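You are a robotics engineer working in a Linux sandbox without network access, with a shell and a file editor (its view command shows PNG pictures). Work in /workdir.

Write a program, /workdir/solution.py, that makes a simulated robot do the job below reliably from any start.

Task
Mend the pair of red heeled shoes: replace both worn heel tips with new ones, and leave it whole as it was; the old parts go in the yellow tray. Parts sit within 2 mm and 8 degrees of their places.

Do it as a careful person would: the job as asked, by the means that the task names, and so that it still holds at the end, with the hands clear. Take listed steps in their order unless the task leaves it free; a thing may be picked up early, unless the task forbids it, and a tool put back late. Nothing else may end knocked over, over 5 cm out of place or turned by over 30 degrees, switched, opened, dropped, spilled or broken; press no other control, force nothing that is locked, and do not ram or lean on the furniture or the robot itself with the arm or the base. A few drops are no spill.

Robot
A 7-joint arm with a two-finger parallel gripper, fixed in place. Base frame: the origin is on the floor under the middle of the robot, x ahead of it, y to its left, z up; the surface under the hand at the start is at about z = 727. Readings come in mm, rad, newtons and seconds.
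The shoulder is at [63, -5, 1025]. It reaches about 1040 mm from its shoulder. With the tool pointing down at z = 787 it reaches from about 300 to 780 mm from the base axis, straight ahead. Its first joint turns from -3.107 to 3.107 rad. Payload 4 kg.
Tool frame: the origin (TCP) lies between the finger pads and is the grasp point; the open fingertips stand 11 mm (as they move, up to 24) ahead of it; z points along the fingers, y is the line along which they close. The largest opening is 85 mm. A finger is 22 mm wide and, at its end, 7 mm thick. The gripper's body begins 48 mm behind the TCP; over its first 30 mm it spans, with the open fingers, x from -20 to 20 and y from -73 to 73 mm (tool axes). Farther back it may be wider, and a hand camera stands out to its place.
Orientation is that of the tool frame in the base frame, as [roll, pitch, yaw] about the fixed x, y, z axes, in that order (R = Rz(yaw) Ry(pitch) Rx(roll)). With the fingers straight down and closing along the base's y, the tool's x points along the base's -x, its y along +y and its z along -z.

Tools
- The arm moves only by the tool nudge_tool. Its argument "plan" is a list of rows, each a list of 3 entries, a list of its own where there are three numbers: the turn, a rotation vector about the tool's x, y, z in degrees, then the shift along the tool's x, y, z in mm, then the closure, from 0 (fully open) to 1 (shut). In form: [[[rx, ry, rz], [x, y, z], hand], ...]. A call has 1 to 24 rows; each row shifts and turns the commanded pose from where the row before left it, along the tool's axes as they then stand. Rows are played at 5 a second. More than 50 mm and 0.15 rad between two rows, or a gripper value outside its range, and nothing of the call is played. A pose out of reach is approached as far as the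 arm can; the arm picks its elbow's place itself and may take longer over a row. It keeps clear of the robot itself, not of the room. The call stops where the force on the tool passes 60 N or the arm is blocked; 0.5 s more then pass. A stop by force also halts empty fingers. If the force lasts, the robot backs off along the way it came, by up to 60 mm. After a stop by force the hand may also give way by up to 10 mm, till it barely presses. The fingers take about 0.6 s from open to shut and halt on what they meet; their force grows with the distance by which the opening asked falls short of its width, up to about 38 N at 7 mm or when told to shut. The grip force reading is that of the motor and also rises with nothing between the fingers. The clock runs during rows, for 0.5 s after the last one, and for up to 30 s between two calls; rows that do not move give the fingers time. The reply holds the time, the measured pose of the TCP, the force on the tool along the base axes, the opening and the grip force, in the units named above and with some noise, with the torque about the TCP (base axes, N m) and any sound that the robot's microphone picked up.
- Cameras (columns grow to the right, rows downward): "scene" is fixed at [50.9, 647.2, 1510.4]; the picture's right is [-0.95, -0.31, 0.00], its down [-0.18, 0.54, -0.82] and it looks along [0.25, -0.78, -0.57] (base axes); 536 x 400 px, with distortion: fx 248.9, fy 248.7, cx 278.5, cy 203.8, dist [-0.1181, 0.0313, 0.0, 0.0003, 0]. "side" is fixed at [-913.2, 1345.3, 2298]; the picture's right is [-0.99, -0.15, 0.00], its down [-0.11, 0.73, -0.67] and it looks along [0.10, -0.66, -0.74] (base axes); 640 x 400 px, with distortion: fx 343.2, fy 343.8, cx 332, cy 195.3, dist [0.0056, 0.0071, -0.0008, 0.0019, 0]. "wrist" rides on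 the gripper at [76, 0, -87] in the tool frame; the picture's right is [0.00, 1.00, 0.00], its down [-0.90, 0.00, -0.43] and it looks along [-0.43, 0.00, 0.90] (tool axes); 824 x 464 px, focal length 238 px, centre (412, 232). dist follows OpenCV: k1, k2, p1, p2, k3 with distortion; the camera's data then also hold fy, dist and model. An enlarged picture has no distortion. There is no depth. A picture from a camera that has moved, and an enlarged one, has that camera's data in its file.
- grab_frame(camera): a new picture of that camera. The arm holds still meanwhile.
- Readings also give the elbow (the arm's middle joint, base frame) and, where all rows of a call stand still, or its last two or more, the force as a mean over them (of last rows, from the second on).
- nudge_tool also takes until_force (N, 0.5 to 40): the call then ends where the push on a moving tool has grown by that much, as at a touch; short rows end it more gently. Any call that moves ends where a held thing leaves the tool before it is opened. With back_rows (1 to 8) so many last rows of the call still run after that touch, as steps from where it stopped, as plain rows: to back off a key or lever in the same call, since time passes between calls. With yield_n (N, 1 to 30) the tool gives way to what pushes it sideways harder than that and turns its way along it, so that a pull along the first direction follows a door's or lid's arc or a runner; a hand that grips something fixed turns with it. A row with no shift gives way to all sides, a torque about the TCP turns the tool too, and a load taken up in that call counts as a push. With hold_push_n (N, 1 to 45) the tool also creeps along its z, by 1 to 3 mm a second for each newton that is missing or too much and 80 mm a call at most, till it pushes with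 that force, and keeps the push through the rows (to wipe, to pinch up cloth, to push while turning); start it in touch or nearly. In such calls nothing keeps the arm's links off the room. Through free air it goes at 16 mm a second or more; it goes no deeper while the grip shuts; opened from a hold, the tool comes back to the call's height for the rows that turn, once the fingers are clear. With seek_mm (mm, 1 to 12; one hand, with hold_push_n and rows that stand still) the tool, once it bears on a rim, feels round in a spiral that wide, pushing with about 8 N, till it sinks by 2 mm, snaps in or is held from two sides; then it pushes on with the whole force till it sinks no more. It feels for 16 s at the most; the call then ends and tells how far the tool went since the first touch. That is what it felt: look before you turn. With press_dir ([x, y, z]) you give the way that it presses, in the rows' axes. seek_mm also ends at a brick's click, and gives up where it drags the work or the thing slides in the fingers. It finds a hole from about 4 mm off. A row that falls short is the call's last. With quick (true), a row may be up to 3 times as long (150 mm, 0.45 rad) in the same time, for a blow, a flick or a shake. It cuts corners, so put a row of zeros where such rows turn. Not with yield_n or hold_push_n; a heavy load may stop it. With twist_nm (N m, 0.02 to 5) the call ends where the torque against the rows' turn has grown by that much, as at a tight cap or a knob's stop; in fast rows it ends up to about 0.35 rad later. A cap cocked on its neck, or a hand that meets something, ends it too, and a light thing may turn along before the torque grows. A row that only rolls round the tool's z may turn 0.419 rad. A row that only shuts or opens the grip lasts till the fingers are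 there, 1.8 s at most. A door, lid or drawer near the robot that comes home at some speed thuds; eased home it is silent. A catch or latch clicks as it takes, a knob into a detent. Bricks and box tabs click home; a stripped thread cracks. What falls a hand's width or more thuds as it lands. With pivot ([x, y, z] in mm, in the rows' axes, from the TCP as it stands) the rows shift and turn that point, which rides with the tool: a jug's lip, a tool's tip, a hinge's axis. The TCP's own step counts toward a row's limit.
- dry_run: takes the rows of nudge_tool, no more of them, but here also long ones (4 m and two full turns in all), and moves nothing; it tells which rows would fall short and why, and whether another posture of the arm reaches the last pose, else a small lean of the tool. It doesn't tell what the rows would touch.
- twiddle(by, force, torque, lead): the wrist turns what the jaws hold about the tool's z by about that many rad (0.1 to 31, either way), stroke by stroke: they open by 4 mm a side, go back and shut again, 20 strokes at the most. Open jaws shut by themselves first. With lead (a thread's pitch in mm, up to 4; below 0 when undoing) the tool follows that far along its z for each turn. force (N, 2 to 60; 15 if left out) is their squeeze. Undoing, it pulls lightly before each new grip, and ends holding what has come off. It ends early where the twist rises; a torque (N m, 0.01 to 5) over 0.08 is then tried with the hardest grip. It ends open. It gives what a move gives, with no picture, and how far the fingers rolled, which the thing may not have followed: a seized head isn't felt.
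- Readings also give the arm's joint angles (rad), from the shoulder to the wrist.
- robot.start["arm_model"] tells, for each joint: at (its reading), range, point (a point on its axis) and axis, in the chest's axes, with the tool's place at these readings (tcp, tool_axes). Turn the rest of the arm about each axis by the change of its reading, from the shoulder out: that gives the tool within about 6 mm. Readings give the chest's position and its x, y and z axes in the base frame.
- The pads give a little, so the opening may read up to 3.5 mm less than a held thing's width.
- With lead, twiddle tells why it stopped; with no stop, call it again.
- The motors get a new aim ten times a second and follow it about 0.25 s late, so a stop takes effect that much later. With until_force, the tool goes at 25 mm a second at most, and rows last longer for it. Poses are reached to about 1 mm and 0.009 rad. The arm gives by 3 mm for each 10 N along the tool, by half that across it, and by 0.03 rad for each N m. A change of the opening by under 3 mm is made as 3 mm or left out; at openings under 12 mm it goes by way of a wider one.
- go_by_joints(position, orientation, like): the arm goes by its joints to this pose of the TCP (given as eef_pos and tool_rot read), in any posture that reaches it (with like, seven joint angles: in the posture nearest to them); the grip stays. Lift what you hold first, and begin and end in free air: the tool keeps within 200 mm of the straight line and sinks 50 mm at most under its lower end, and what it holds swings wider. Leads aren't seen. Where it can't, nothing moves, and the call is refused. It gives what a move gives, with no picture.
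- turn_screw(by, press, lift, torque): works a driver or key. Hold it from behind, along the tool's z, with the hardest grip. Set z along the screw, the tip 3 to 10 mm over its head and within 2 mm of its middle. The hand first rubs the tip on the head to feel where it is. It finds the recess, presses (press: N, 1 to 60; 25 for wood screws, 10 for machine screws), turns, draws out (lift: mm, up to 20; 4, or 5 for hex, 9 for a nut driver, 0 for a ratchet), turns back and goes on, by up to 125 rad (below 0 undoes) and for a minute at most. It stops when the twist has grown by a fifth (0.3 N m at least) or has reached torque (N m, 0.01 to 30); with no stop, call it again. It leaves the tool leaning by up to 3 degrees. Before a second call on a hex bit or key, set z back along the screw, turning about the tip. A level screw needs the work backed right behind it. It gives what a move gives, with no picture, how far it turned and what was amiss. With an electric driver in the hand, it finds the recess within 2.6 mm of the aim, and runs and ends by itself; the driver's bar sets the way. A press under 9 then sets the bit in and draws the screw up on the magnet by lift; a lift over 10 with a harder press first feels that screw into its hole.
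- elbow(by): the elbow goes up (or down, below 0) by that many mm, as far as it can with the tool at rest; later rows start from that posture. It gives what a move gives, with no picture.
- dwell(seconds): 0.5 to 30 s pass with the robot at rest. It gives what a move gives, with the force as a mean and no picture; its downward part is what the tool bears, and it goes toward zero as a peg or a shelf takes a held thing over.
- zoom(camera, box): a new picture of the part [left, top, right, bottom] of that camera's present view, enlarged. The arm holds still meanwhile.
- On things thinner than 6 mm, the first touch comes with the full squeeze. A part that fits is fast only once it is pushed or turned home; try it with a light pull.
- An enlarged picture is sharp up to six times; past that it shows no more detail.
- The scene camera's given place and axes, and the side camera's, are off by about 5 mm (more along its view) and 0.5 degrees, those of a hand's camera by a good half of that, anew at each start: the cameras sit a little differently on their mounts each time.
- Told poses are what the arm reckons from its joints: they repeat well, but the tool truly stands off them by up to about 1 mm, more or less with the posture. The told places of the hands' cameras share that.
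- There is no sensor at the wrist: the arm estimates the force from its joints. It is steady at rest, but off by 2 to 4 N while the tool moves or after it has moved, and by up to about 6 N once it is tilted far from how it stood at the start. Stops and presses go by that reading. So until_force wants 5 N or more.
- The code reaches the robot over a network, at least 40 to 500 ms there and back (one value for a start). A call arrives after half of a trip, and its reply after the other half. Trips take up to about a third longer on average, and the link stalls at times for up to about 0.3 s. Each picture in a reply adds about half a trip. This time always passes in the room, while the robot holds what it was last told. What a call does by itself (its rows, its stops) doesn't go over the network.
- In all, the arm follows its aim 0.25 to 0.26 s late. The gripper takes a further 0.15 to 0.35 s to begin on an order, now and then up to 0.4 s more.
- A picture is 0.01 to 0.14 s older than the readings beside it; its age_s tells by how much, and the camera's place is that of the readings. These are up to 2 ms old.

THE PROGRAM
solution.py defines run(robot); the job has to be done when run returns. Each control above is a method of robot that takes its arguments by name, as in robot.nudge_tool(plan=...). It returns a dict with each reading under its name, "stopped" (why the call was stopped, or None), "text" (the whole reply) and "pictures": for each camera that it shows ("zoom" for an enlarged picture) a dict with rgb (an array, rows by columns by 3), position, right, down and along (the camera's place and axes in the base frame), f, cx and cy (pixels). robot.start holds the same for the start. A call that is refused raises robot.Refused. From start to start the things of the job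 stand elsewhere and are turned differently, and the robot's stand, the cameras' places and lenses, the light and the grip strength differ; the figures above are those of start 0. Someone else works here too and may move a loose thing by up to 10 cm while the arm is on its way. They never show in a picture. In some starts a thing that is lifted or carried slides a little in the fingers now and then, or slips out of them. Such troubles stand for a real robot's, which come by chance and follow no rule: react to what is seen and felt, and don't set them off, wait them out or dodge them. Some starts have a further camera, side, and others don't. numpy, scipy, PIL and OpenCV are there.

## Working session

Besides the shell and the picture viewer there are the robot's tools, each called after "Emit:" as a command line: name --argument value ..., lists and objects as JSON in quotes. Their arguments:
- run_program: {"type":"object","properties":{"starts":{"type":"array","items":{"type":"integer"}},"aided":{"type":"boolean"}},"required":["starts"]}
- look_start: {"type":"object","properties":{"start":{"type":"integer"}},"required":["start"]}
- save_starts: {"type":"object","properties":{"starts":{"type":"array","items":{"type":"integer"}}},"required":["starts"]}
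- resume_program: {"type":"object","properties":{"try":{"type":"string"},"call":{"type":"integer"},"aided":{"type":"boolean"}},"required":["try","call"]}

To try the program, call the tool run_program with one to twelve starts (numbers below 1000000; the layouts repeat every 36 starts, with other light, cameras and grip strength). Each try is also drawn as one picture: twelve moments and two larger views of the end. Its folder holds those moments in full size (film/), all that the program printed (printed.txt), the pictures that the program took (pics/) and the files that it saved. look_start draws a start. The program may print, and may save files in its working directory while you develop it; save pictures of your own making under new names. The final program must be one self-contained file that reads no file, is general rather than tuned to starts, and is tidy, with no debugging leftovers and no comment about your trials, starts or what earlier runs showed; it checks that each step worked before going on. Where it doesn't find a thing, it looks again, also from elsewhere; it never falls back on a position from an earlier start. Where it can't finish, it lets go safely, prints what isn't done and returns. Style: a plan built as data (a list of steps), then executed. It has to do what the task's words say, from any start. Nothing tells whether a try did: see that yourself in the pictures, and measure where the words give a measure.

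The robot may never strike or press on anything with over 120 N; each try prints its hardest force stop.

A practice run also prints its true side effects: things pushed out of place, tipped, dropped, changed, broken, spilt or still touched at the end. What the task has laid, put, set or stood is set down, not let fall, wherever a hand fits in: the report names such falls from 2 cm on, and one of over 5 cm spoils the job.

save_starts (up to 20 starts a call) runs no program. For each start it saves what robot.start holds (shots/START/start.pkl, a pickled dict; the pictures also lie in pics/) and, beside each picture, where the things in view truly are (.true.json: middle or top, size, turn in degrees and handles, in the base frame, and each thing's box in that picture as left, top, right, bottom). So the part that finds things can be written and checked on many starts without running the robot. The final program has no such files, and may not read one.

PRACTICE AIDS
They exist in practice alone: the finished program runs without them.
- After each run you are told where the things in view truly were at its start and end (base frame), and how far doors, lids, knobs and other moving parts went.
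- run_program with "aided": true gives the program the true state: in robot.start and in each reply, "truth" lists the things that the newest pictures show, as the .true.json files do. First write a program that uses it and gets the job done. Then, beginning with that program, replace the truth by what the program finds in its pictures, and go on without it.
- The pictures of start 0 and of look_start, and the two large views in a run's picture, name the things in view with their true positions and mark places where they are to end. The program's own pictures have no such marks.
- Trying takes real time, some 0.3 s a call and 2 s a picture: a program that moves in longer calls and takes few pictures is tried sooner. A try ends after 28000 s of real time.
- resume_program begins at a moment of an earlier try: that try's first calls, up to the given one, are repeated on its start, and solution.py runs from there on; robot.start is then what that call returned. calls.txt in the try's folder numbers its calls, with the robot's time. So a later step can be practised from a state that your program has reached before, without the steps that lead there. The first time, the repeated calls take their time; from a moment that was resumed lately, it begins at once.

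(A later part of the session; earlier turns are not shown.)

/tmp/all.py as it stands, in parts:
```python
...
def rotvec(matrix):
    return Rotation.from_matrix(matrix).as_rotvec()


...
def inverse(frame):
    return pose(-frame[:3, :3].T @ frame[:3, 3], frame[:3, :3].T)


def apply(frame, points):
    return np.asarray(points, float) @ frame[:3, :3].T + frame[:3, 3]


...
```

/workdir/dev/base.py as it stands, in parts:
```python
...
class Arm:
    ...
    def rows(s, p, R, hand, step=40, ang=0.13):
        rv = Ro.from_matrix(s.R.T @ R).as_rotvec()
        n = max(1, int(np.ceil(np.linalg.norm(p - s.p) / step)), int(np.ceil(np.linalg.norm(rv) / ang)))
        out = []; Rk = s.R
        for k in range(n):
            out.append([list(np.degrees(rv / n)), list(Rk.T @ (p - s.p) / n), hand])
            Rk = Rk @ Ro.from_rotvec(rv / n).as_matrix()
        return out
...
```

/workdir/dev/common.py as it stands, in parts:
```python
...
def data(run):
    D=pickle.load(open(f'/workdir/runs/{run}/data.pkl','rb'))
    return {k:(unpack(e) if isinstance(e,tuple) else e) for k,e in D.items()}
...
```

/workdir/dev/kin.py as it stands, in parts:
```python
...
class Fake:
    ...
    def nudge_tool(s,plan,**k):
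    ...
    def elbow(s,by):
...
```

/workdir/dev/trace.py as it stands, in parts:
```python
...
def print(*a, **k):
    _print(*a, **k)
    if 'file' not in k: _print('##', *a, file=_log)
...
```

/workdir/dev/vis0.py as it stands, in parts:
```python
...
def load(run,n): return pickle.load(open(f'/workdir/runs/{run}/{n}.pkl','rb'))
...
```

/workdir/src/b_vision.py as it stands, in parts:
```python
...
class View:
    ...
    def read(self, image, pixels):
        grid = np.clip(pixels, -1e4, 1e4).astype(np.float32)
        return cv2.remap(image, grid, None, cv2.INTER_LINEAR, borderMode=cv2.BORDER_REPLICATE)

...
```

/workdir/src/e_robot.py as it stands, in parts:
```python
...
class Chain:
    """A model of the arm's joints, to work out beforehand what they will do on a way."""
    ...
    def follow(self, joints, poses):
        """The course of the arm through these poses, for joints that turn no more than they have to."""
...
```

Emit:
run_program --starts '[130,131,132,133,134,135,136,137,138,139,140,141]'

```text
start 130: the program ran to its end; ended at 241 s after 141 calls; force stops 0; side effects: none; picture: runs/056_start130/film.png
truly, at the start (base frame, mm): black heel tip middle [580.0, 353.0, 736.0], turned -143.0 degrees; black heel tip middle [494.0, 116.0, 735.0], turned 112.0 degrees; worn heel tip middle [606.0, 92.0, 866.0], turned 49.0 degrees; worn heel tip middle [528.0, 161.0, 866.0], turned 49.0 degrees; scrap top [732.0, 11.0, 730.0], turned -41.0 degrees; blue centre cleat middle [293.0, 295.0, 744.0], turned -41.0 degrees; short orange stud middle [258.0, 325.0, 746.0], turned -41.0 degrees; yellow tray middle [732.0, 11.0, 740.0], turned -41.0 degrees
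truly, at the end (base frame, mm): black heel tip middle [606.0, 93.0, 866.0], turned 49.0 degrees; black heel tip middle [528.0, 161.0, 866.0], turned 49.0 degrees; worn heel tip middle [747.0, 34.0, 739.0], turned 49.0 degrees; worn heel tip middle [708.0, -16.0, 740.0], turned 49.0 degrees; scrap top [732.0, 11.0, 730.0], turned -41.0 degrees; yellow tray middle [732.0, 11.0, 740.0], turned -41.0 degrees; blue centre cleat middle [293.0, 295.0, 744.0], turned -41.0 degrees; short orange stud middle [258.0, 325.0, 746.0], turned -41.0 degrees
Both heels have new tips, and the worn ones are in the yellow tray.

start 131: the program ran to its end; ended at 192 s after 132 calls; force stops 0; side effects: none; picture: runs/056_start131/film.png
truly, at the start (base frame, mm): black heel tip middle [326.0, 380.0, 748.0], turned -3.0 degrees; black heel tip middle [239.0, 419.0, 751.0], turned 134.0 degrees; worn heel tip middle [409.0, 222.0, 879.0], turned 44.0 degrees; worn heel tip middle [337.0, 297.0, 879.0], turned 44.0 degrees; scrap top [528.0, 131.0, 743.0], turned -46.0 degrees
truly, at the end (base frame, mm): black heel tip middle [409.0, 223.0, 879.0], turned 44.0 degrees; black heel tip middle [337.0, 298.0, 879.0], turned 44.0 degrees; worn heel tip middle [546.0, 148.0, 753.0], turned 43.0 degrees; worn heel tip middle [501.0, 106.0, 753.0], turned 44.0 degrees; scrap top [528.0, 131.0, 743.0], turned -46.0 degrees; yellow tray middle [528.0, 131.0, 753.0], turned -46.0 degrees; blue centre cleat middle [113.0, 450.0, 757.0], turned -46.0 degrees; short orange stud middle [81.0, 483.0, 759.0], turned -46.0 degrees
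Both heels have new tips, and the worn ones are in the yellow tray.

start 132: the program ran to its end; ended at 249 s after 149 calls; force stops 0; side effects: none; picture: runs/056_start132/film.png
truly, at the start (base frame, mm): black heel tip middle [471.0, 459.0, 745.0], turned -158.0 degrees; black heel tip middle [537.0, 518.0, 745.0], turned 96.0 degrees; worn heel tip middle [547.0, 167.0, 875.0], turned 7.0 degrees; worn heel tip middle [535.0, 271.0, 875.0], turned 7.0 degrees; scrap top [587.0, 23.0, 739.0], turned -83.0 degrees
truly, at the end (base frame, mm): black heel tip middle [547.0, 167.0, 875.0], turned 7.0 degrees; black heel tip middle [535.0, 271.0, 875.0], turned 7.0 degrees; worn heel tip middle [616.0, 26.0, 749.0], turned 7.0 degrees; worn heel tip middle [556.0, 18.0, 749.0], turned 7.0 degrees; scrap top [587.0, 23.0, 739.0], turned -83.0 degrees; yellow tray middle [587.0, 23.0, 749.0], turned -83.0 degrees; blue centre cleat middle [449.0, 527.0, 754.0], turned -83.0 degrees; short orange stud middle [443.0, 573.0, 755.0], turned -83.0 degrees
Trying again: the tip is no longer where it lay.
Both heels have new tips, and the worn ones are in the yellow tray.

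start 133: the program ran to its end; ended at 271 s after 150 calls; force stops 0; side effects: none; picture: runs/056_start133/film.png
truly, at the start (base frame, mm): black heel tip middle [512.0, -113.0, 750.0], turned -159.0 degrees; black heel tip middle [532.0, 48.0, 749.0], turned -33.0 degrees; worn heel tip middle [577.0, -106.0, 880.0], turned -5.0 degrees; worn heel tip middle [586.0, -2.0, 880.0], turned -5.0 degrees; scrap top [587.0, -255.0, 744.0], turned -95.0 degrees; blue centre cleat middle [553.0, 267.0, 758.0], turned -95.0 degrees
truly, at the end (base frame, mm): black heel tip middle [586.0, -2.0, 880.0], turned -5.0 degrees; black heel tip middle [578.0, -106.0, 880.0], turned -5.0 degrees; worn heel tip middle [616.0, -257.0, 754.0], turned -5.0 degrees; worn heel tip middle [555.0, -252.0, 754.0], turned -5.0 degrees; scrap top [587.0, -255.0, 744.0], turned -95.0 degrees; yellow tray middle [587.0, -255.0, 754.0], turned -95.0 degrees; blue centre cleat middle [553.0, 267.0, 758.0], turned -95.0 degrees; short orange stud middle [557.0, 312.0, 760.0], turned -95.0 degrees
Both heels have new tips, and the worn ones are in the yellow tray.

start 134: the program ran to its end; ended at 207 s after 135 calls; force stops 0; side effects: none; picture: runs/056_start134/film.png
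truly, at the start (base frame, mm): black heel tip middle [166.0, 517.0, 743.0], turned 138.0 degrees; black heel tip middle [63.0, 497.0, 743.0], turned -104.0 degrees; worn heel tip middle [354.0, 410.0, 872.0], turned 95.0 degrees; worn heel tip middle [250.0, 400.0, 872.0], turned 95.0 degrees; scrap top [499.0, 446.0, 736.0], turned 5.0 degrees; yellow tray middle [499.0, 446.0, 746.0], turned 5.0 degrees
truly, at the end (base frame, mm): black heel tip middle [354.0, 410.0, 872.0], turned 95.0 degrees; black heel tip middle [250.0, 401.0, 872.0], turned 95.0 degrees; worn heel tip middle [497.0, 475.0, 747.0], turned 95.0 degrees; worn heel tip middle [503.0, 416.0, 747.0], turned 95.0 degrees; scrap top [499.0, 446.0, 736.0], turned 5.0 degrees; yellow tray middle [499.0, 446.0, 746.0], turned 5.0 degrees; blue centre cleat middle [-8.0, 321.0, 751.0], turned 5.0 degrees; short orange stud middle [-54.0, 317.0, 752.0], turned 5.0 degrees
Both heels have new tips, and the worn ones are in the yellow tray.

start 135: the program ran to its end; ended at 162 s after 115 calls; force stops 0; side effects: none; picture: runs/056_start135/film.png
truly, at the start (base frame, mm): black heel tip middle [603.0, 254.0, 746.0], turned 141.0 degrees; black heel tip middle [436.0, -19.0, 746.0], turned -71.0 degrees; worn heel tip middle [501.0, 16.0, 876.0], turned 0.0 degrees; worn heel tip middle [501.0, 120.0, 876.0], turned 0.0 degrees; scrap top [525.0, -132.0, 740.0], turned -90.0 degrees; blue centre cleat middle [443.0, 385.0, 755.0], turned -90.0 degrees; short orange stud middle [443.0, 431.0, 756.0], turned -90.0 degrees; short orange stud middle [443.0, 477.0, 756.0], turned -90.0 degrees; short orange stud middle [443.0, 523.0, 756.0], turned -90.0 degrees
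truly, at the end (base frame, mm): black heel tip middle [502.0, 16.0, 876.0], turned 0.0 degrees; black heel tip middle [501.0, 120.0, 876.0], turned 0.0 degrees; worn heel tip middle [556.0, -133.0, 750.0], turned 1.0 degrees; worn heel tip middle [495.0, -131.0, 750.0], turned 0.0 degrees; scrap top [525.0, -132.0, 740.0], turned -90.0 degrees; yellow tray middle [525.0, -132.0, 750.0], turned -90.0 degrees; blue centre cleat middle [443.0, 385.0, 755.0], turned -90.0 degrees; short orange stud middle [443.0, 431.0, 756.0], turned -90.0 degrees
Both heels have new tips, and the worn ones are in the yellow tray.

start 136: the program ran to its end; ended at 235 s after 137 calls; force stops 0; side effects: none; picture: runs/056_start136/film.png
truly, at the start (base frame, mm): black heel tip middle [351.0, 321.0, 733.0], turned -14.0 degrees; black heel tip middle [356.0, 536.0, 733.0], turned 50.0 degrees; worn heel tip middle [530.0, 376.0, 863.0], turned 85.0 degrees; worn heel tip middle [426.0, 384.0, 863.0], turned 85.0 degrees; scrap top [679.0, 386.0, 727.0], turned -5.0 degrees
truly, at the end (base frame, mm): black heel tip middle [426.0, 384.0, 863.0], turned 86.0 degrees; black heel tip middle [529.0, 376.0, 863.0], turned 86.0 degrees; worn heel tip middle [685.0, 410.0, 736.0], turned 174.0 degrees; worn heel tip middle [671.0, 357.0, 736.0], turned 86.0 degrees; scrap top [679.0, 386.0, 727.0], turned -4.0 degrees; yellow tray middle [679.0, 386.0, 737.0], turned -4.0 degrees; blue centre cleat middle [157.0, 349.0, 741.0], turned -5.0 degrees; short orange stud middle [111.0, 353.0, 743.0], turned -5.0 degrees
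Both heels have new tips, and the worn ones are in the yellow tray.

start 137: the program ran to its end; ended at 238 s after 153 calls; force stops 0; side effects: none; picture: runs/056_start137/film.png
truly, at the start (base frame, mm): black heel tip middle [713.0, 320.0, 739.0], turned -123.0 degrees; black heel tip middle [649.0, 280.0, 739.0], turned -145.0 degrees; worn heel tip middle [595.0, -22.0, 868.0], turned 3.0 degrees; worn heel tip middle [590.0, 82.0, 868.0], turned 3.0 degrees; scrap top [625.0, -169.0, 732.0], turned -87.0 degrees
truly, at the end (base frame, mm): black heel tip middle [596.0, -22.0, 868.0], turned 3.0 degrees; black heel tip middle [590.0, 82.0, 868.0], turned 3.0 degrees; worn heel tip middle [652.0, -167.0, 743.0], turned 3.0 degrees; worn heel tip middle [593.0, -171.0, 743.0], turned 3.0 degrees; scrap top [625.0, -169.0, 732.0], turned -87.0 degrees; yellow tray middle [625.0, -169.0, 742.0], turned -87.0 degrees; blue centre cleat middle [521.0, 343.0, 747.0], turned -87.0 degrees; short orange stud middle [519.0, 389.0, 748.0], turned -87.0 degrees
Trying again: a new tip slipped out of the fingers.
Both heels have new tips, and the worn ones are in the yellow tray.

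start 138: the program ran to its end; ended at 300 s after 160 calls; force stops 0; side effects: none; picture: runs/056_start138/film.png
truly, at the start (base frame, mm): black heel tip middle [360.0, 503.0, 740.0], turned -45.0 degrees; black heel tip middle [523.0, 277.0, 741.0], turned 107.0 degrees; worn heel tip middle [522.0, 347.0, 871.0], turned 84.0 degrees; worn heel tip middle [418.0, 358.0, 871.0], turned 84.0 degrees; scrap top [671.0, 353.0, 735.0], turned -6.0 degrees
truly, at the end (base frame, mm): black heel tip middle [418.0, 358.0, 871.0], turned 84.0 degrees; black heel tip middle [232.0, 379.0, 741.0], turned 90.0 degrees; worn heel tip middle [678.0, 382.0, 745.0], turned 173.0 degrees; worn heel tip middle [667.0, 323.0, 745.0], turned 84.0 degrees; scrap top [671.0, 353.0, 735.0], turned -6.0 degrees; yellow tray middle [671.0, 353.0, 745.0], turned -6.0 degrees; blue centre cleat middle [149.0, 331.0, 749.0], turned -6.0 degrees; short orange stud middle [103.0, 336.0, 751.0], turned -6.0 degrees
Trying again: the tip is no longer where it lay.
Trying again: the arm did not get through (out of reach).
Trying again: the arm did not get through (out of reach).
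Trying again: the arm did not get through (out of reach).
Trying again: the arm did not get through (out of reach).
Trying again: the arm did not get through (out of reach).
Trying again: the arm did not get through (out of reach).
Trying again: the arm did not get through (out of reach).
Trying again: the arm did not get through (out of reach).
Not done: fit a new tip on the right heel (the arm did not get through (out of reach)).

start 139: the program ran to its end; ended at 199 s after 132 calls; force stops 0; side effects: none; picture: runs/056_start139/film.png
truly, at the start (base frame, mm): black heel tip middle [266.0, 463.0, 747.0], turned 178.0 degrees; black heel tip middle [314.0, 600.0, 748.0], turned -85.0 degrees; worn heel tip middle [403.0, 345.0, 877.0], turned 47.0 degrees; worn heel tip middle [328.0, 416.0, 877.0], turned 47.0 degrees; scrap top [526.0, 259.0, 741.0], turned -43.0 degrees; yellow tray middle [526.0, 259.0, 751.0], turned -43.0 degrees
truly, at the end (base frame, mm): black heel tip middle [404.0, 345.0, 877.0], turned 47.0 degrees; black heel tip middle [328.0, 416.0, 877.0], turned 47.0 degrees; worn heel tip middle [543.0, 277.0, 752.0], turned 47.0 degrees; worn heel tip middle [502.0, 233.0, 752.0], turned 47.0 degrees; scrap top [526.0, 259.0, 741.0], turned -43.0 degrees; yellow tray middle [526.0, 259.0, 751.0], turned -43.0 degrees; blue centre cleat middle [97.0, 557.0, 756.0], turned -43.0 degrees; short orange stud middle [63.0, 589.0, 757.0], turned -43.0 degrees
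Both heels have new tips, and the worn ones are in the yellow tray.

start 140: the program ran to its end; ended at 171 s after 116 calls; force stops 0; side effects: none; picture: runs/056_start140/film.png
truly, at the start (base frame, mm): black heel tip middle [293.0, 649.0, 745.0], turned 65.0 degrees; black heel tip middle [420.0, 286.0, 744.0], turned -174.0 degrees; worn heel tip middle [448.0, 341.0, 875.0], turned 51.0 degrees; worn heel tip middle [367.0, 406.0, 875.0], turned 51.0 degrees; scrap top [578.0, 266.0, 739.0], turned -39.0 degrees; blue centre cleat middle [125.0, 528.0, 753.0], turned -39.0 degrees; short orange stud middle [89.0, 557.0, 755.0], turned -39.0 degrees; short orange stud middle [53.0, 585.0, 755.0], turned -39.0 degrees; short orange stud middle [17.0, 614.0, 755.0], turned -39.0 degrees
truly, at the end (base frame, mm): black heel tip middle [448.0, 341.0, 875.0], turned 51.0 degrees; black heel tip middle [367.0, 406.0, 875.0], turned 51.0 degrees; worn heel tip middle [592.0, 284.0, 749.0], turned 51.0 degrees; worn heel tip middle [555.0, 239.0, 749.0], turned 52.0 degrees; scrap top [578.0, 266.0, 739.0], turned -39.0 degrees; yellow tray middle [578.0, 266.0, 749.0], turned -39.0 degrees; blue centre cleat middle [125.0, 528.0, 753.0], turned -39.0 degrees; short orange stud middle [89.0, 557.0, 755.0], turned -39.0 degrees
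Both heels have new tips, and the worn ones are in the yellow tray.

start 141: the program ran to its end; ended at 195 s after 115 calls; force stops 0; side effects: none; picture: runs/056_start141/film.png
truly, at the start (base frame, mm): black heel tip middle [679.0, 343.0, 734.0], turned -153.0 degrees; black heel tip middle [509.0, 266.0, 734.0], turned -140.0 degrees; worn heel tip middle [605.0, 36.0, 864.0], turned 1.0 degrees; worn heel tip middle [603.0, 140.0, 864.0], turned 1.0 degrees; scrap top [630.0, -112.0, 728.0], turned -89.0 degrees
truly, at the end (base frame, mm): black heel tip middle [605.0, 36.0, 864.0], turned 1.0 degrees; black heel tip middle [603.0, 140.0, 864.0], turned 1.0 degrees; worn heel tip middle [657.0, -111.0, 738.0], turned 1.0 degrees; worn heel tip middle [597.0, -112.0, 738.0], turned 1.0 degrees; scrap top [629.0, -112.0, 728.0], turned -89.0 degrees; yellow tray middle [629.0, -112.0, 738.0], turned -89.0 degrees; blue centre cleat middle [543.0, 404.0, 742.0], turned -89.0 degrees; short orange stud middle [542.0, 450.0, 744.0], turned -89.0 degrees
Both heels have new tips, and the worn ones are in the yellow tray.
```

```bash
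cd /workdir && W=230 ./lg 056_start138 "fit_new_tip -1" | head -42; cat dev/v22.py
```

```text
109 193.3 fit_new_tip -1
111 196.0 read_heel -1 -> (bare, <[ -0. -52.2 149.3] [ 0. -0. -0.]>)
111 196.0 search new 1
114 197.9 find_tip <[-64. -90.8 16.4] [-35. 1. 42.]> agree 0.93 tone 3.85
115 197.9 find_tip <[-64. -90.8 16.3] [-35. 0. 42.]> agree 0.93 tone 3.85
115 197.9 grasp_for 10.63 38.00 <[-72.1 -81.7 27.2] [-179. 45. 133.]> [ 0. 4.1 15.5] lean 10 yaw 90 0.4s
115 197.9 approach <[-72.1 -81.7 27.2] [-179. 45. 133.]>
119 213.3 find_tip <[-64.8 -91. 17.4] [-35. 0. 43.]> agree 0.92 tone 4.12
122 219.0 held [-1.1 0.3 16. ] [ 7.9 -7.6 -89.8] w 32.5
122 219.0 way_inland 9 [-73.2 -82.3 177.3] [-73.2 -82.3 201.3] [ 60. 215. 201.3]
## Trying again: the arm did not get through (out of reach).
123 226.4 fit_new_tip -1
123 226.4 insert -1
123 226.4 low_turn 0
124 226.4 find_held moved (1.02, 0.03) agree 0.90
124 226.4 held [-0.6 0.1 15.2] [ 8.2 -9.6 -89.9] w 32.5
125 228.5 unwind
127 233.5 ELBOW 435.74823009456816 [ 1.9 1.9 2.5 1.6 -1.1 1.8 -2.8]
127 233.5 stretch
129 237.5 ELBOW 454.8009917369949 [ 1.9 1.7 2.6 2. -1. 1.6 -2.3]
## Trying again: the arm did not get through (out of reach).
132 242.8 fit_new_tip -1
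132 242.8 insert -1
133 242.8 find_held moved (1.24, 0.03) agree 0.85
133 242.8 held [-1.2 0.1 16.3] [ 7.3 -7.6 -89.9] w 32.5
## Trying again: the arm did not get through (out of reach).
134 244.5 fit_new_tip -1
134 244.5 insert -1
135 244.5 find_held moved (0.40, 0.01) agree 0.85
135 244.5 held [-1.4 0.1 16.6] [ 7.2 -7.2 -89.9] w 32.5
## Trying again: the arm did not get through (out of reach).
136 246.2 fit_new_tip -1
136 246.2 insert -1
137 246.2 find_held moved (0.02, 0.00) agree 0.85
137 246.2 held [-1.4 0.1 16.6] [ 7.2 -7.2 -89.9] w 32.5
## Trying again: the arm did not get through (out of reach).
138 248.0 fit_new_tip -1
138 248.0 insert -1
139 248.0 find_held moved (0.13, 0.00) agree 0.85
139 248.0 held [-1.3 0.1 16.5] [ 7.3 -7.3 -89.9] w 32.5
## Trying again: the arm did not get through (out of reach).
140 249.8 fit_new_tip -1
import sys,pickle,glob
exec(open('/workdir/dev/common.py').read())
D=pickle.load(open(f'/workdir/runs/{sys.argv[1]}/data.pkl','rb')); B=inverse(D['bench'])
for c,t,T,q,e,st,h,P in D['states']:
    if int(sys.argv[2])<=c<=int(sys.argv[3]):
        y,l=yaw_and_lean(B@T)
        print(c,t,len(P),'tool',apply(B,T[:3,3]).round(),'yaw',round(np.degrees(y)),'lean',round(np.degrees(lean_of(T))),'q',np.round(q,2),'elb',apply(B,e).round(),'S'*st,'H'*h)
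```

```bash
cd /workdir && python dev/v22.py 056_start138 0 160 | awk '$3>0 || NR==1 || ($1>122 && $1<131)' | sed 's/  */ /g' | awk '$1<30 || $1>95' ; grep "SHORT" runs/056_start138/log.txt | sed 's/  */ /g' | cut -c1-220 | head; python - <<'EOF'
import pickle
D=pickle.load(open('/workdir/runs/056_start138/data.pkl','rb')); print(D['start']['arm_model']['range'])
EOF
```

```text
0 0.0 0 tool [-390. -32. 396.] yaw 96 lean 0 q [ 0.84 0.57 1.68 1.4 -0.58 1.78 -2.41] elb [-215. 222. 645.] 
1 3.1 3 tool [-389. -32. 396.] yaw 96 lean 0 q [ 0.84 0.57 1.68 1.4 -0.58 1.78 -2.41] elb [-215. 222. 645.] 
2 10.0 24 tool [-324. 35. 373.] yaw -108 lean 19 q [ 1.16 -0.3 0.78 1.89 0.31 1.16 -0.87] elb [-515. 397. 696.] 
3 11.8 5 tool [-310. 50. 369.] yaw -75 lean 23 q [ 1.27 -0.41 0.7 1.99 0.47 1.13 -0.54] elb [-559. 392. 681.] 
7 17.6 14 tool [-49. -2. 282.] yaw -1 lean 0 q [ 1.09 0.57 0.8 1.32 -0.41 1.41 1.13] elb [-182. 277. 645.] 
10 20.0 3 tool [-48. 59. 216.] yaw -1 lean 0 q [ 1.24 0.54 0.8 1.61 -0.42 1.17 1.09] elb [-183. 313. 652.] 
13 22.5 4 tool [-50. -61. 217.] yaw -1 lean 0 q [ 0.96 0.73 0.77 1.27 -0.5 1.33 1.24] elb [-150. 226. 604.] 
16 26.1 8 tool [ -7. 199. 215.] yaw 0 lean 0 q [ 1.62 0.45 0.82 1.76 -0.36 1.09 0.78] elb [-211. 391. 671.] 
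19 29.3 4 tool [ 74. 129. 214.] yaw 0 lean 0 q [ 1.41 0.68 0.77 1.38 -0.47 1.28 0.84] elb [-129. 349. 619.] 
21 32.6 8 tool [-141. -0. 216.] yaw 0 lean 0 q [ 1.04 0.51 0.82 1.68 -0.41 1.14 1.36] elb [-209. 276. 659.] 
24 35.3 2 tool [-124. -61. 215.] yaw 0 lean 0 q [ 0.9 0.63 0.77 1.45 -0.45 1.24 1.38] elb [-186. 228. 630.] 
26 38.0 5 tool [ -56. -200. 215.] yaw 0 lean 0 q [ 0.61 1.01 0.68 0.63 -0.56 1.62 1.23] elb [-166. 94. 514.] 
28 41.7 8 tool [ 3. 53. 215.] yaw 0 lean 0 q [ 1.25 0.64 0.79 1.46 -0.46 1.24 1.05] elb [-149. 308. 629.] 
29 43.4 4 tool [ 3. 52. 201.] yaw 0 lean 0 q [ 1.24 0.65 0.78 1.48 -0.48 1.21 1.06] elb [-145. 305. 625.] 
96 159.8 2 tool [122. 137. 52.] yaw 141 lean 44 q [ 1.59 0.88 0.57 2.16 0.1 -0.5 2.46] elb [-71. 404. 559.] 
97 161.6 5 tool [124. 138. 28.] yaw 141 lean 44 q [ 1.59 0.95 0.56 2.15 0.08 -0.55 2.45] elb [-54. 405. 536.] 
98 163.4 3 tool [124. 137. 29.] yaw 142 lean 44 q [ 1.58 0.95 0.56 2.15 0.09 -0.56 2.45] elb [-54. 403. 536.] 
99 165.8 7 tool [ 60. 214. 65.] yaw 142 lean 44 q [ 1.84 0.84 0.64 2.4 -0.03 -0.61 2.44] elb [-102. 479. 573.] H
101 172.3 24 tool [ 60. 214. 85.] yaw -53 lean 0 q [ 1.61 0.79 0.78 1.72 -0.68 0.92 -0.01] elb [-98. 406. 588.] H
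102 173.7 3 tool [ 61. 214. 86.] yaw -89 lean 0 q [ 1.7 0.86 0.95 1.72 -0.81 1.02 -0.55] elb [-82. 435. 566.] H
104 177.2 10 tool [ -0. 49. 181.] yaw -90 lean 9 q [ 1.21 0.81 0.96 1.38 -0.71 1.43 -0.31] elb [-99. 284. 580.] H
105 185.7 3 tool [ -1. 49. 165.] yaw -90 lean 10 q [ 1.18 0.82 0.91 1.4 -0.72 1.41 -0.3 ] elb [-99. 273. 576.] S H
106 187.3 3 tool [ -1. 49. 165.] yaw -90 lean 10 q [ 1.18 0.82 0.91 1.4 -0.72 1.41 -0.3 ] elb [-99. 273. 576.] 
107 189.5 7 tool [ -1. 49. 215.] yaw -90 lean 10 q [ 1.18 0.76 0.92 1.32 -0.66 1.51 -0.36] elb [-116. 278. 594.] 
108 193.3 14 tool [-41. 52. 216.] yaw 0 lean 0 q [ 1.14 0.53 0.64 1.57 -0.34 1.15 1.03] elb [-194. 294. 655.] 
110 196.0 3 tool [-41. -51. 215.] yaw 0 lean 0 q [ 0.92 0.69 0.62 1.28 -0.4 1.29 1.16] elb [-167. 223. 615.] 
112 197.9 3 tool [-120. -90. 215.] yaw 0 lean 0 q [ 0.78 0.66 0.63 1.35 -0.4 1.26 1.34] elb [-197. 198. 623.] 
116 207.4 24 tool [-89. -85. 215.] yaw -148 lean 29 q [ 1.2 0.58 1.13 1.9 -1.13 0.76 -0.61] elb [-171. 300. 643.] 
117 210.9 13 tool [-72. -82. 215.] yaw 132 lean 45 q [ 1.22 0.55 1.08 2.16 -1.85 0.64 -1.3 ] elb [-181. 307. 651.] 
118 213.3 8 tool [-72. -81. 63.] yaw 132 lean 45 q [ 1.1 1.02 0.96 2.25 -2.4 1.03 -0.96] elb [-60. 233. 508.] 
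120 215.4 2 tool [-73. -82. 52.] yaw 132 lean 45 q [ 1.08 1.05 0.94 2.25 -2.43 1.06 -0.95] elb [-57. 224. 497.] 
121 217.2 5 tool [-73. -82. 28.] yaw 133 lean 45 q [ 1.06 1.12 0.91 2.24 -2.48 1.1 -0.92] elb [-48. 213. 472.] 
122 219.0 3 tool [-73. -82. 28.] yaw 133 lean 45 q [ 1.06 1.12 0.91 2.24 -2.48 1.1 -0.92] elb [-48. 213. 472.] 
123 226.4 21 tool [ 20. 125. 201.] yaw 133 lean 45 q [ 1.89 1.64 2.3 2.35 -1.79 1.73 -2.19] elb [ -9. 529. 261.] H
125 228.5 3 tool [ 19. 124. 237.] yaw 133 lean 45 q [ 1.88 1.56 2.37 2.3 -1.71 1.74 -2.19] elb [ -5. 525. 295.] H
126 232.4 14 tool [ 20. 124. 237.] yaw 127 lean 58 q [ 1.89 1.88 2.5 1.61 -1.13 1.75 -2.76] elb [-27. 519. 161.] H
127 233.5 0 tool [ 20. 124. 237.] yaw 127 lean 58 q [ 1.89 1.88 2.5 1.61 -1.13 1.75 -2.76] elb [-25. 519. 161.] H
128 236.1 9 tool [-118. 110. 340.] yaw 127 lean 58 q [ 1.89 1.69 2.63 1.95 -0.95 1.58 -2.27] elb [ -9. 528. 242.] H
129 237.5 0 tool [-118. 109. 340.] yaw 127 lean 58 q [ 1.89 1.69 2.62 1.95 -0.95 1.58 -2.27] elb [ -9. 527. 242.] H
130 240.8 12 tool [ -5. -41. 220.] yaw 92 lean 13 q [ 1.31 1.42 2.15 1.4 -1.48 1.93 -3.06] elb [ 13. 293. 352.] H
131 241.8 1 tool [ -5. -41. 221.] yaw 92 lean 13 q [ 1.32 1.42 2.15 1.4 -1.48 1.93 -3.05] elb [ 13. 293. 352.] H
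132 242.8 1 tool [ -5. -41. 221.] yaw 92 lean 13 q [ 1.32 1.42 2.15 1.4 -1.48 1.93 -3.05] elb [ 13. 293. 352.] H
134 244.5 2 tool [ -4. -42. 220.] yaw 92 lean 13 q [ 1.3 1.44 2.18 1.4 -1.52 1.96 -3.06] elb [ 14. 287. 343.] H
136 246.2 2 tool [ -5. -42. 220.] yaw 92 lean 13 q [ 1.28 1.46 2.21 1.4 -1.55 2. -3.05] elb [ 13. 280. 337.] H
138 248.0 2 tool [ -4. -42. 219.] yaw 92 lean 13 q [ 1.28 1.46 2.21 1.4 -1.55 2. -3.06] elb [ 13. 280. 336.] H
140 249.8 2 tool [ -4. -42. 219.] yaw 92 lean 12 q [ 1.28 1.45 2.21 1.39 -1.54 2. -3.06] elb [ 13. 279. 338.] H
142 251.4 2 tool [ -4. -42. 219.] yaw 92 lean 12 q [ 1.28 1.45 2.21 1.39 -1.54 2. -3.06] elb [ 13. 279. 338.] H
144 253.1 2 tool [ -4. -42. 219.] yaw 92 lean 12 q [ 1.28 1.45 2.21 1.39 -1.54 2. -3.06] elb [ 13. 279. 338.] H
146 267.2 12 tool [-118. 110. 339.] yaw 92 lean 12 q [ 1.71 1.05 2.27 1.73 -0.89 1.85 -2.83] elb [-37. 445. 499.] H
148 281.2 20 tool [ -1. 243. 214.] yaw 97 lean 9 q [ 0.9 0.38 -0.5 1.81 0.4 1. 1.57] elb [-272. 282. 686.] H
149 282.9 4 tool [ -1. 244. 73.] yaw 97 lean 9 q [ 1.02 0.62 -0.35 1.99 0.65 0.62 1.3 ] elb [-180. 260. 638.] H
151 284.6 1 tool [ -0. 244. 62.] yaw 97 lean 9 q [ 1.03 0.64 -0.33 2. 0.67 0.59 1.27] elb [-171. 261. 632.] H
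152 286.8 6 tool [ -1. 243. 36.] yaw 97 lean 9 q [ 1.08 0.69 -0.27 2.01 0.7 0.52 1.24] elb [-150. 264. 619.] H
153 288.6 3 tool [ -1. 243. 37.] yaw 96 lean 9 q [ 1.08 0.69 -0.26 2.01 0.7 0.52 1.23] elb [-150. 264. 619.] 
154 291.5 11 tool [ -1. 243. 216.] yaw 96 lean 9 q [ 0.88 0.38 -0.52 1.81 0.41 1.01 1.55] elb [-273. 280. 686.] 
155 295.5 15 tool [ -54. -200. 215.] yaw 0 lean 0 q [ 0.41 0.98 -0.07 0.6 0.06 1.56 1.01] elb [-227. 63. 528.] 
159 300.2 7 tool [-71. 1. 281.] yaw 0 lean 0 q [ 0.56 0.46 -0.09 1.38 0.04 1.3 0.81] elb [-285. 220. 671.] 
123 226.4 ! None [] F [-1.9 -0.6 -0.6] w 32.5 <[ 20.3 124.9 200.8] [-180. 45. 133.]> aim z -172.92 SHORT [ 1.9 1.6 2.3 2.4 -1.8 1.7 -2.2]
127 233.5 ! None [] F [ 1.3 -0.2 2.4] w 32.5 <[ 20. 124.5 236.8] [-127. 27. 141.]> aim z -0.06 SHORT [ 1.9 1.9 2.5 1.6 -1.1 1.8 -2.8]
129 237.5 ! None [] F [0.1 0.9 1.6] w 32.5 <[-118.1 108.8 339.5] [-127. 27. 141.]> aim z 0.30 SHORT [ 1.9 1.7 2.6 2. -1. 1.6 -2.3]
130 240.8 ! None [] F [0. 0.2 0.7] w 32.5 <[ -4.6 -41.4 220.3] [-178. 13. 92.]> aim z 119.20 SHORT [ 1.3 1.4 2.1 1.4 -1.5 1.9 -3.1]
131 241.8 ! None [] F [-0.1 0.2 0.9] w 32.5 <[ -4.6 -41.3 220.5] [-178. 13. 92.]> aim z -0.20 SHORT [ 1.3 1.4 2.1 1.4 -1.5 1.9 -3.1]
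132 242.8 ! None [] F [-0.1 0.2 1. ] w 32.5 <[ -4.6 -41.3 220.5] [-178. 13. 92.]> aim z 0.00 SHORT [ 1.3 1.4 2.1 1.4 -1.5 1.9 -3.1]
134 244.5 ! None [] F [-0.5 0.3 0.9] w 32.5 <[ -3.7 -41.9 220. ] [-178. 13. 92.]> aim z 0.50 SHORT [ 1.3 1.4 2.2 1.4 -1.5 2. -3.1]
136 246.2 ! None [] F [ 0.4 1.7 -0.8] w 32.5 <[ -4.9 -42.1 220. ] [-178. 13. 92.]> aim z 0.00 SHORT [ 1.3 1.5 2.2 1.4 -1.5 2. -3.1]
138 248.0 ! None [] F [ 0.9 1.3 -1.1] w 32.5 <[ -4.4 -42.2 219. ] [-178. 13. 92.]> aim z 1.00 SHORT [ 1.3 1.5 2.2 1.4 -1.5 2. -3.1]
140 249.8 ! None [] F [-0.1 1.6 -1.1] w 32.5 <[ -4.2 -42.1 218.9] [-178. 12. 92.]> aim z 0.10 SHORT [ 1.3 1.5 2.2 1.4 -1.5 2. -3.1]
[[-3.05433, 3.05433], [-2.19911, 2.19911], [-3.05433, 3.05433], [0.03491, 2.53073], [-3.05433, 3.05433], [-2.04204, 2.04204], [-3.05433, 3.05433]]
```

View /workdir/runs/056_start138/film.png

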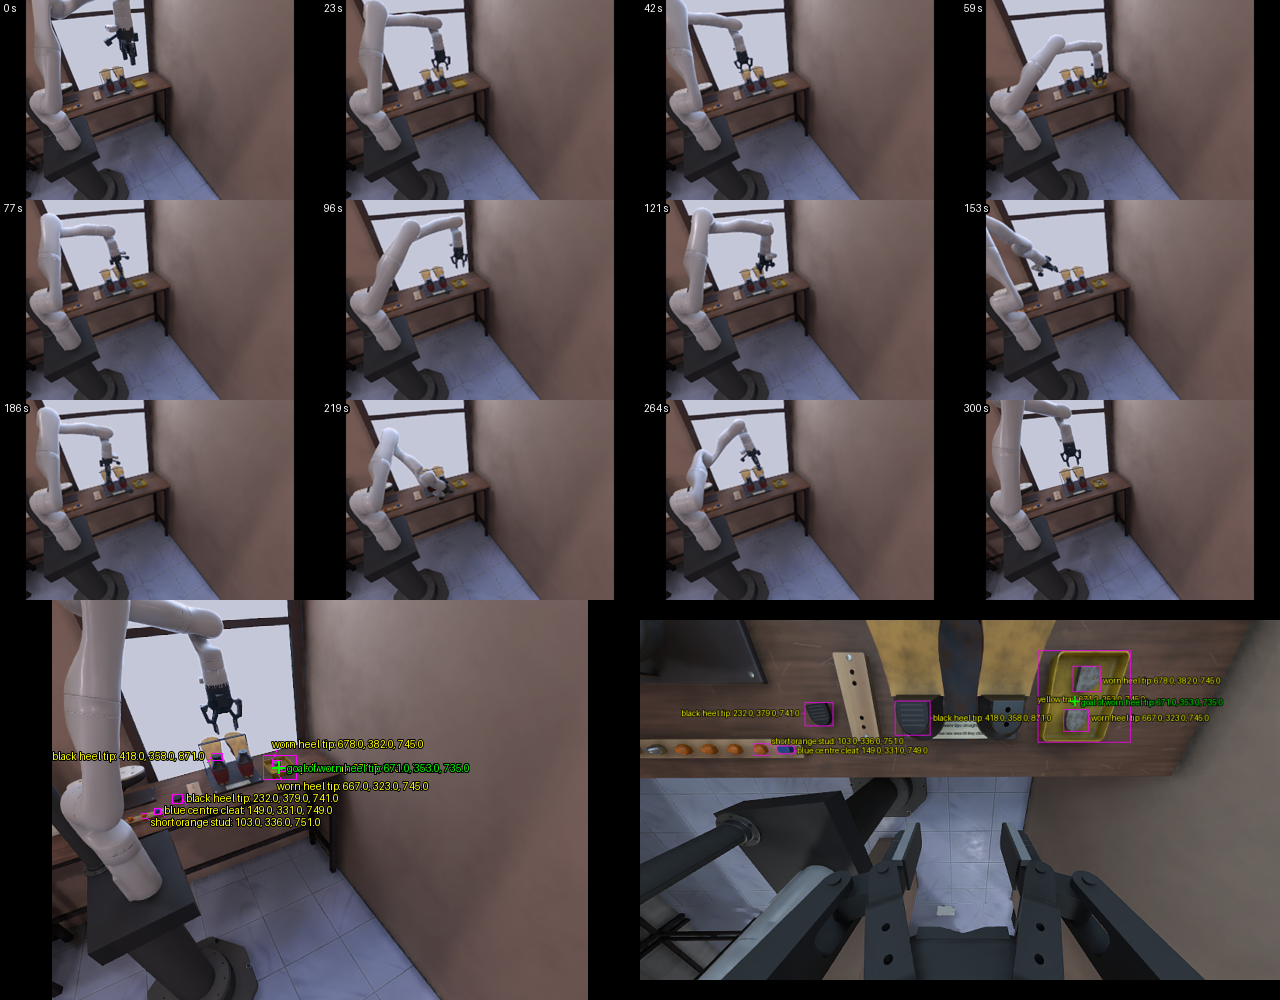

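```bash
cd /workdir && ls runs/056_start138; sed -n '122,133p;147,150p' runs/056_start138/calls.txt | cut -c1-330; cat > dev/v23.py <<'EOF'
import sys,pickle
exec(open('/workdir/dev/common.py').read())
D=pickle.load(open(f'/workdir/runs/{sys.argv[1]}/data.pkl','rb')); B=inverse(D['bench'])
S=D['states']; ch=Chain(D['start'],S[0][2])
for a,b in zip(S,S[1:]):
    if b[0]==int(sys.argv[2]):
        q=np.array(a[3])
        for P in b[7]:
            c=ch.follow(q,[P]); q=c.joints
            print(apply(B,P[:3,3]).round(),q.round(2),apply(B,c.elbows[-1]).round(), round(c.tangle,2))
        print('real',apply(B,b[2][:3,3]).round(),np.round(b[3],2))
print('shoulder',apply(B,ch.points[1]).round())
EOF
python dev/v23.py 056_start138 123
```

```text
calls.txt
data.pkl
film
film.png
log.txt
pics
printed.txt
solution.py
122 219.0 s nudge_tool
123 226.4 s nudge_tool
124 226.8 s zoom
125 228.5 s nudge_tool
126 232.4 s nudge_tool
127 233.5 s elbow
128 236.1 s nudge_tool
129 237.5 s elbow
130 240.8 s nudge_tool
131 241.8 s nudge_tool
132 242.8 s nudge_tool
133 243.2 s zoom
147 276.4 s go_by_joints
148 281.2 s nudge_tool
149 282.9 s nudge_tool
150 283.2 s zoom
[-73. -82.  40.] [ 1.07  1.08  0.92  2.24 -2.45  1.08 -0.93] [-53. 217. 486.] 0.0
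[-73. -82.  52.] [ 1.07  1.05  0.94  2.25 -2.42  1.06 -0.94] [-59. 222. 499.] 0.0
[-73. -82.  64.] [ 1.08  1.01  0.95  2.25 -2.39  1.03 -0.95] [-65. 227. 512.] 0.0
[-73. -82.  83.] [ 1.09  0.95  0.97  2.25 -2.33  0.99 -0.97] [-76. 235. 532.] 0.0
[-73. -82. 102.] [ 1.1   0.9   0.99  2.25 -2.28  0.95 -1.  ] [-88. 244. 552.] 0.0
[-73. -82. 121.] [ 1.12  0.84  1.01  2.24 -2.22  0.91 -1.03] [-101.  254.  571.] 0.0
[-73. -82. 140.] [ 1.13  0.78  1.03  2.23 -2.16  0.86 -1.06] [-116.  264.  589.] 0.0
[-73. -82. 158.] [ 1.15  0.72  1.04  2.22 -2.09  0.81 -1.1 ] [-131.  274.  607.] 0.0
[-73. -82. 177.] [ 1.16  0.66  1.05  2.2  -2.02  0.76 -1.15] [-148.  284.  623.] 0.0
[-73. -82. 201.] [ 1.19  0.58  1.06  2.18 -1.92  0.69 -1.23] [-171.  296.  642.] 0.0
[-61. -55. 201.] [ 1.28  0.56  1.08  2.23 -1.97  0.64 -1.21] [-175.  319.  648.] 0.0
[-49. -28. 201.] [ 1.39  0.53  1.09  2.27 -2.03  0.58 -1.2 ] [-179.  342.  653.] 0.0
[-37.  -1. 201.] [ 1.5   0.52  1.11  2.3  -2.1   0.53 -1.19] [-184.  366.  657.] 0.0
[-25.  26. 201.] [ 1.61  0.51  1.13  2.33 -2.16  0.47 -1.19] [-189.  390.  659.] 0.0
[-13.  53. 201.] [ 1.73  0.5   1.16  2.35 -2.23  0.42 -1.2 ] [-194.  415.  660.] 0.0
[ -1.  80. 201.] [ 1.85  0.5   1.18  2.36 -2.29  0.36 -1.21] [-200.  439.  659.] 0.0
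[ 12. 107. 201.] [ 1.96  0.51  1.19  2.36 -2.35  0.29 -1.23] [-207.  462.  658.] 0.0
[ 24. 134. 201.] [ 2.07  0.52  1.2   2.35 -2.4   0.23 -1.27] [-215.  484.  655.] 0.0
[ 36. 161. 201.] [ 2.16  0.54  1.19  2.33 -2.45  0.16 -1.3 ] [-223.  504.  652.] 0.0
[ 48. 188. 201.] [ 2.24  0.55  1.18  2.3  -2.49  0.08 -1.34] [-231.  521.  649.] 0.0
[ 60. 215. 201.] [ 2.31  0.56  1.16  2.27 -2.52  0.01 -1.38] [-239.  536.  646.] 0.0
real [ 20. 125. 201.] [ 1.89  1.64  2.3   2.35 -1.79  1.73 -2.19]
shoulder [-399.  364.  294.]
```

```bash
cd /workdir && cat > dev/v24.py <<'EOF'
import sys,pickle,glob
exec(open('/workdir/dev/common.py').read())
np.set_printoptions(precision=2,suppress=True,linewidth=200)
n=0; rows=[]
for r in sorted(glob.glob('/workdir/runs/05[2-9]_*')+glob.glob('/workdir/runs/06*_*')):
    try: D=pickle.load(open(r+'/data.pkl','rb'))
    except Exception: continue
    S=D['states']; ch=Chain(D['start'],S[0][2])
    for a,b in zip(S,S[1:]):
        if not b[7] or b[5]: continue
        q=np.array(a[3]); Q=[]
        for P in b[7]:
            q=ch.follow(q,[P]).joints; Q.append(q)
        Q=np.array(Q); dev=np.abs(q-b[3]).max(); n+=1
        rows.append((r[14:],b[0],dev,Q,np.array(a[3]),np.array(b[3]),(b[1]-a[1])/(len(Q)*.2+1),ch))
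        if dev>0.35: print(r[14:],b[0],len(Q),'dev %.2f'%dev,'from',np.array(a[3]),'pred',q,'real',np.array(b[3]),'max q4 %.2f'%Q[:,3].max())
print(n)
pickle.dump([x[:-1] for x in rows],open('/tmp/rows.pkl','wb'))
EOF
python dev/v24.py
```

```text
053_start105 2 24 dev 1.69 from [ 0.84  0.57  1.68  1.4  -0.58  1.78 -2.41] pred [ 2.18  0.3   2.47  1.89 -0.34  1.19 -0.06] real [ 1.16 -0.31  0.78  1.9   0.31  1.15 -0.86] max q4 1.89
053_start106 2 24 dev 0.44 from [-0.66  0.41 -1.18  1.39  0.38  1.59  2.66] pred [-1.02 -0.31 -0.8   1.89 -0.38  1.15  0.79] real [-0.58 -0.22 -0.54  1.9  -0.2   1.09  0.58] max q4 1.89
053_start108 2 24 dev 0.48 from [-0.75  0.41 -1.2   1.39  0.38  1.59  2.73] pred [-1.09 -0.33 -0.82  1.89 -0.41  1.17  0.84] real [-0.61 -0.23 -0.55  1.9  -0.21  1.09  0.59] max q4 1.89
053_start112 2 24 dev 1.36 from [-2.32 -0.6  -1.34  1.42 -0.61  1.83 -2.29] pred [-1.03 -0.28 -0.78  1.86 -0.35  1.19 -0.09] real [-1.55  0.45 -2.15  1.86  0.54  1.26 -1.1 ] max q4 1.86
054_start119 110 11 dev 0.49 from [ 1.36  1.26  1.29  1.53 -1.29  0.95 -3.05] pred [ 1.38  1.04  1.48  1.36 -1.03  1.24 -3.18] real [ 1.34  1.35  1.97  1.36 -1.46  1.64 -3.06] max q4 1.52
054_start123 2 24 dev 1.75 from [ 0.77  0.56  1.63  1.47 -0.56  1.69 -2.35] pred [ 2.16  0.3   2.47  1.91 -0.36  1.18 -0.02] real [ 1.03 -0.29  0.72  1.92  0.26  1.12 -0.79] max q4 1.91
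054_start123 101 22 dev 0.74 from [ 1.05  1.26  1.32  1.25 -1.3   1.3  -2.55] pred [ 0.8   1.11  0.77  0.94 -0.7   1.32  1.43] real [ 0.53  1.03  0.03  0.92 -0.03  1.19  1.1 ] max q4 1.11
054_start126 103 22 dev 0.41 from [ 0.06  1.11 -0.65  1.05  0.92  1.12  1.65] pred [ 0.19  1.11 -0.09  0.75  0.08  1.29 -1.95] real [ 0.33  1.11  0.33  0.76 -0.3   1.31 -1.79] max q4 0.96
054_start127 2 24 dev 0.84 from [-0.71  0.66 -1.41  1.4   0.65  1.61  2.51] pred [-1.28 -0.39 -0.91  1.9  -0.51  1.2   0.96] real [-0.44 -0.2  -0.43  1.91 -0.15  1.06  0.52] max q4 1.90
056_start133 2 24 dev 0.77 from [-0.7   0.39 -1.44  1.4   0.39  1.68  2.46] pred [-1.34 -0.48 -0.87  1.89 -0.59  1.3   1.04] real [-0.56 -0.24 -0.54  1.89 -0.2   1.11  0.56] max q4 1.89
056_start138 2 24 dev 1.70 from [ 0.84  0.57  1.68  1.4  -0.58  1.78 -2.41] pred [ 2.19  0.3   2.47  1.9  -0.34  1.19 -0.05] real [ 1.16 -0.3   0.78  1.89  0.31  1.16 -0.87] max q4 1.90
056_start138 123 21 dev 1.72 from [ 1.06  1.12  0.91  2.24 -2.48  1.1  -0.92] pred [ 2.31  0.56  1.16  2.27 -2.52  0.01 -1.38] real [ 1.89  1.64  2.3   2.35 -1.79  1.73 -2.19] max q4 2.36
3001
```

```bash
cd /workdir && cat > solution.py <<'EOF'
import numpy as np
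def show(n, r):
    print(n, r['eef_pos'], r['joint angles'], r['elbow'], [l for l in r['text'].splitlines() if not l.startswith(('time','eef','tool_rot','contact','torque','grip','joint','chest','elbow:'))])
def run(robot):
    show('start', robot.start)
    for by in (400, 100, 100):
        try: show('elbow', robot.elbow(by=by))
        except robot.Refused as e: print('refused', e)
EOF
```

```text
(no output)
```

Emit:
resume_program --try "056_start138" --call 123

```text
start 138: the program ran to its end; ended at 230 s after 3 calls; force stops 0; side effects: ht tip1 is still touched; picture: runs/057_start138/film.png
truly, at the start (base frame, mm): black heel tip middle [360.0, 503.0, 740.0], turned -45.0 degrees; black heel tip middle [523.0, 277.0, 741.0], turned 107.0 degrees; worn heel tip middle [522.0, 347.0, 871.0], turned 84.0 degrees; worn heel tip middle [418.0, 358.0, 871.0], turned 84.0 degrees; scrap top [671.0, 353.0, 735.0], turned -6.0 degrees
truly, at the end (base frame, mm): black heel tip middle [418.0, 358.0, 871.0], turned 84.0 degrees; black heel tip middle [363.0, 397.0, 913.0], turned 127.0 degrees; worn heel tip middle [678.0, 382.0, 745.0], turned 173.0 degrees; worn heel tip middle [667.0, 323.0, 745.0], turned 84.0 degrees; scrap top [671.0, 353.0, 735.0], turned -6.0 degrees; blue centre cleat middle [149.0, 331.0, 749.0], turned -6.0 degrees; short orange stud middle [103.0, 336.0, 751.0], turned -6.0 degrees; short orange stud middle [57.0, 341.0, 751.0], turned -6.0 degrees; yellow tray middle [671.0, 353.0, 745.0], turned -6.0 degrees
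start [347.9, 387.2, 932.1] [1.89, 1.639, 2.3, 2.351, -1.794, 1.731, -2.194] [-57.0, 402.9, 992.0] ["out of reach, approached as far as the arm can: row 18 (row 18: the arm would meet the robot's body; short by 10.0 mm and 0.0 rad)"]
elbow [348.3, 387.0, 932.3] [1.89, 1.637, 2.3, 2.351, -1.794, 1.731, -2.194] [-55.8, 403.1, 992.0] ['out of reach, approached as far as the arm can: row 1']
elbow [348.3, 387.0, 932.2] [1.89, 1.637, 2.3, 2.351, -1.794, 1.731, -2.194] [-55.8, 403.1, 992.0] ['out of reach, approached as far as the arm can: row 1']
elbow [348.3, 387.0, 932.2] [1.89, 1.637, 2.3, 2.351, -1.794, 1.731, -2.194] [-55.8, 403.1, 992.0] ['out of reach, approached as far as the arm can: row 1']
```

```bash
cd /workdir && cat > dev/x1.py <<'EOF'
import pickle
exec(open('/workdir/dev/common.py').read())
D=pickle.load(open('/workdir/runs/056_start138/data.pkl','rb')); S={s[0]:s for s in D['states']}
P=[S[122][2]]+S[123][7]
steps=[inverse(a)@b for a,b in zip(P,P[1:])]
rows=[[np.degrees(rotvec(s[:3,:3])).round(4).tolist(),s[:3,3].round(4).tolist(),1.0] for s in steps]
open('/workdir/solution.py','w').write('''import numpy as np
ROWS=%r
def show(n, r):
    print(n, r['eef_pos'], np.round(r['joint angles'],2).tolist(), r['elbow'], [l for l in r['text'].splitlines() if not l.startswith(('eef','tool_rot','contact','torque','grip','joint','chest','elbow:'))])
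def run(robot):
    for a,b in ((0,6),(6,10),(10,12),(12,13),(13,14),(14,15),(15,16),(16,17),(17,18),(18,21)):
        show(b, robot.nudge_tool(plan=ROWS[a:b]))
'''%rows)
EOF
python dev/x1.py
```

```text
(no output)
```

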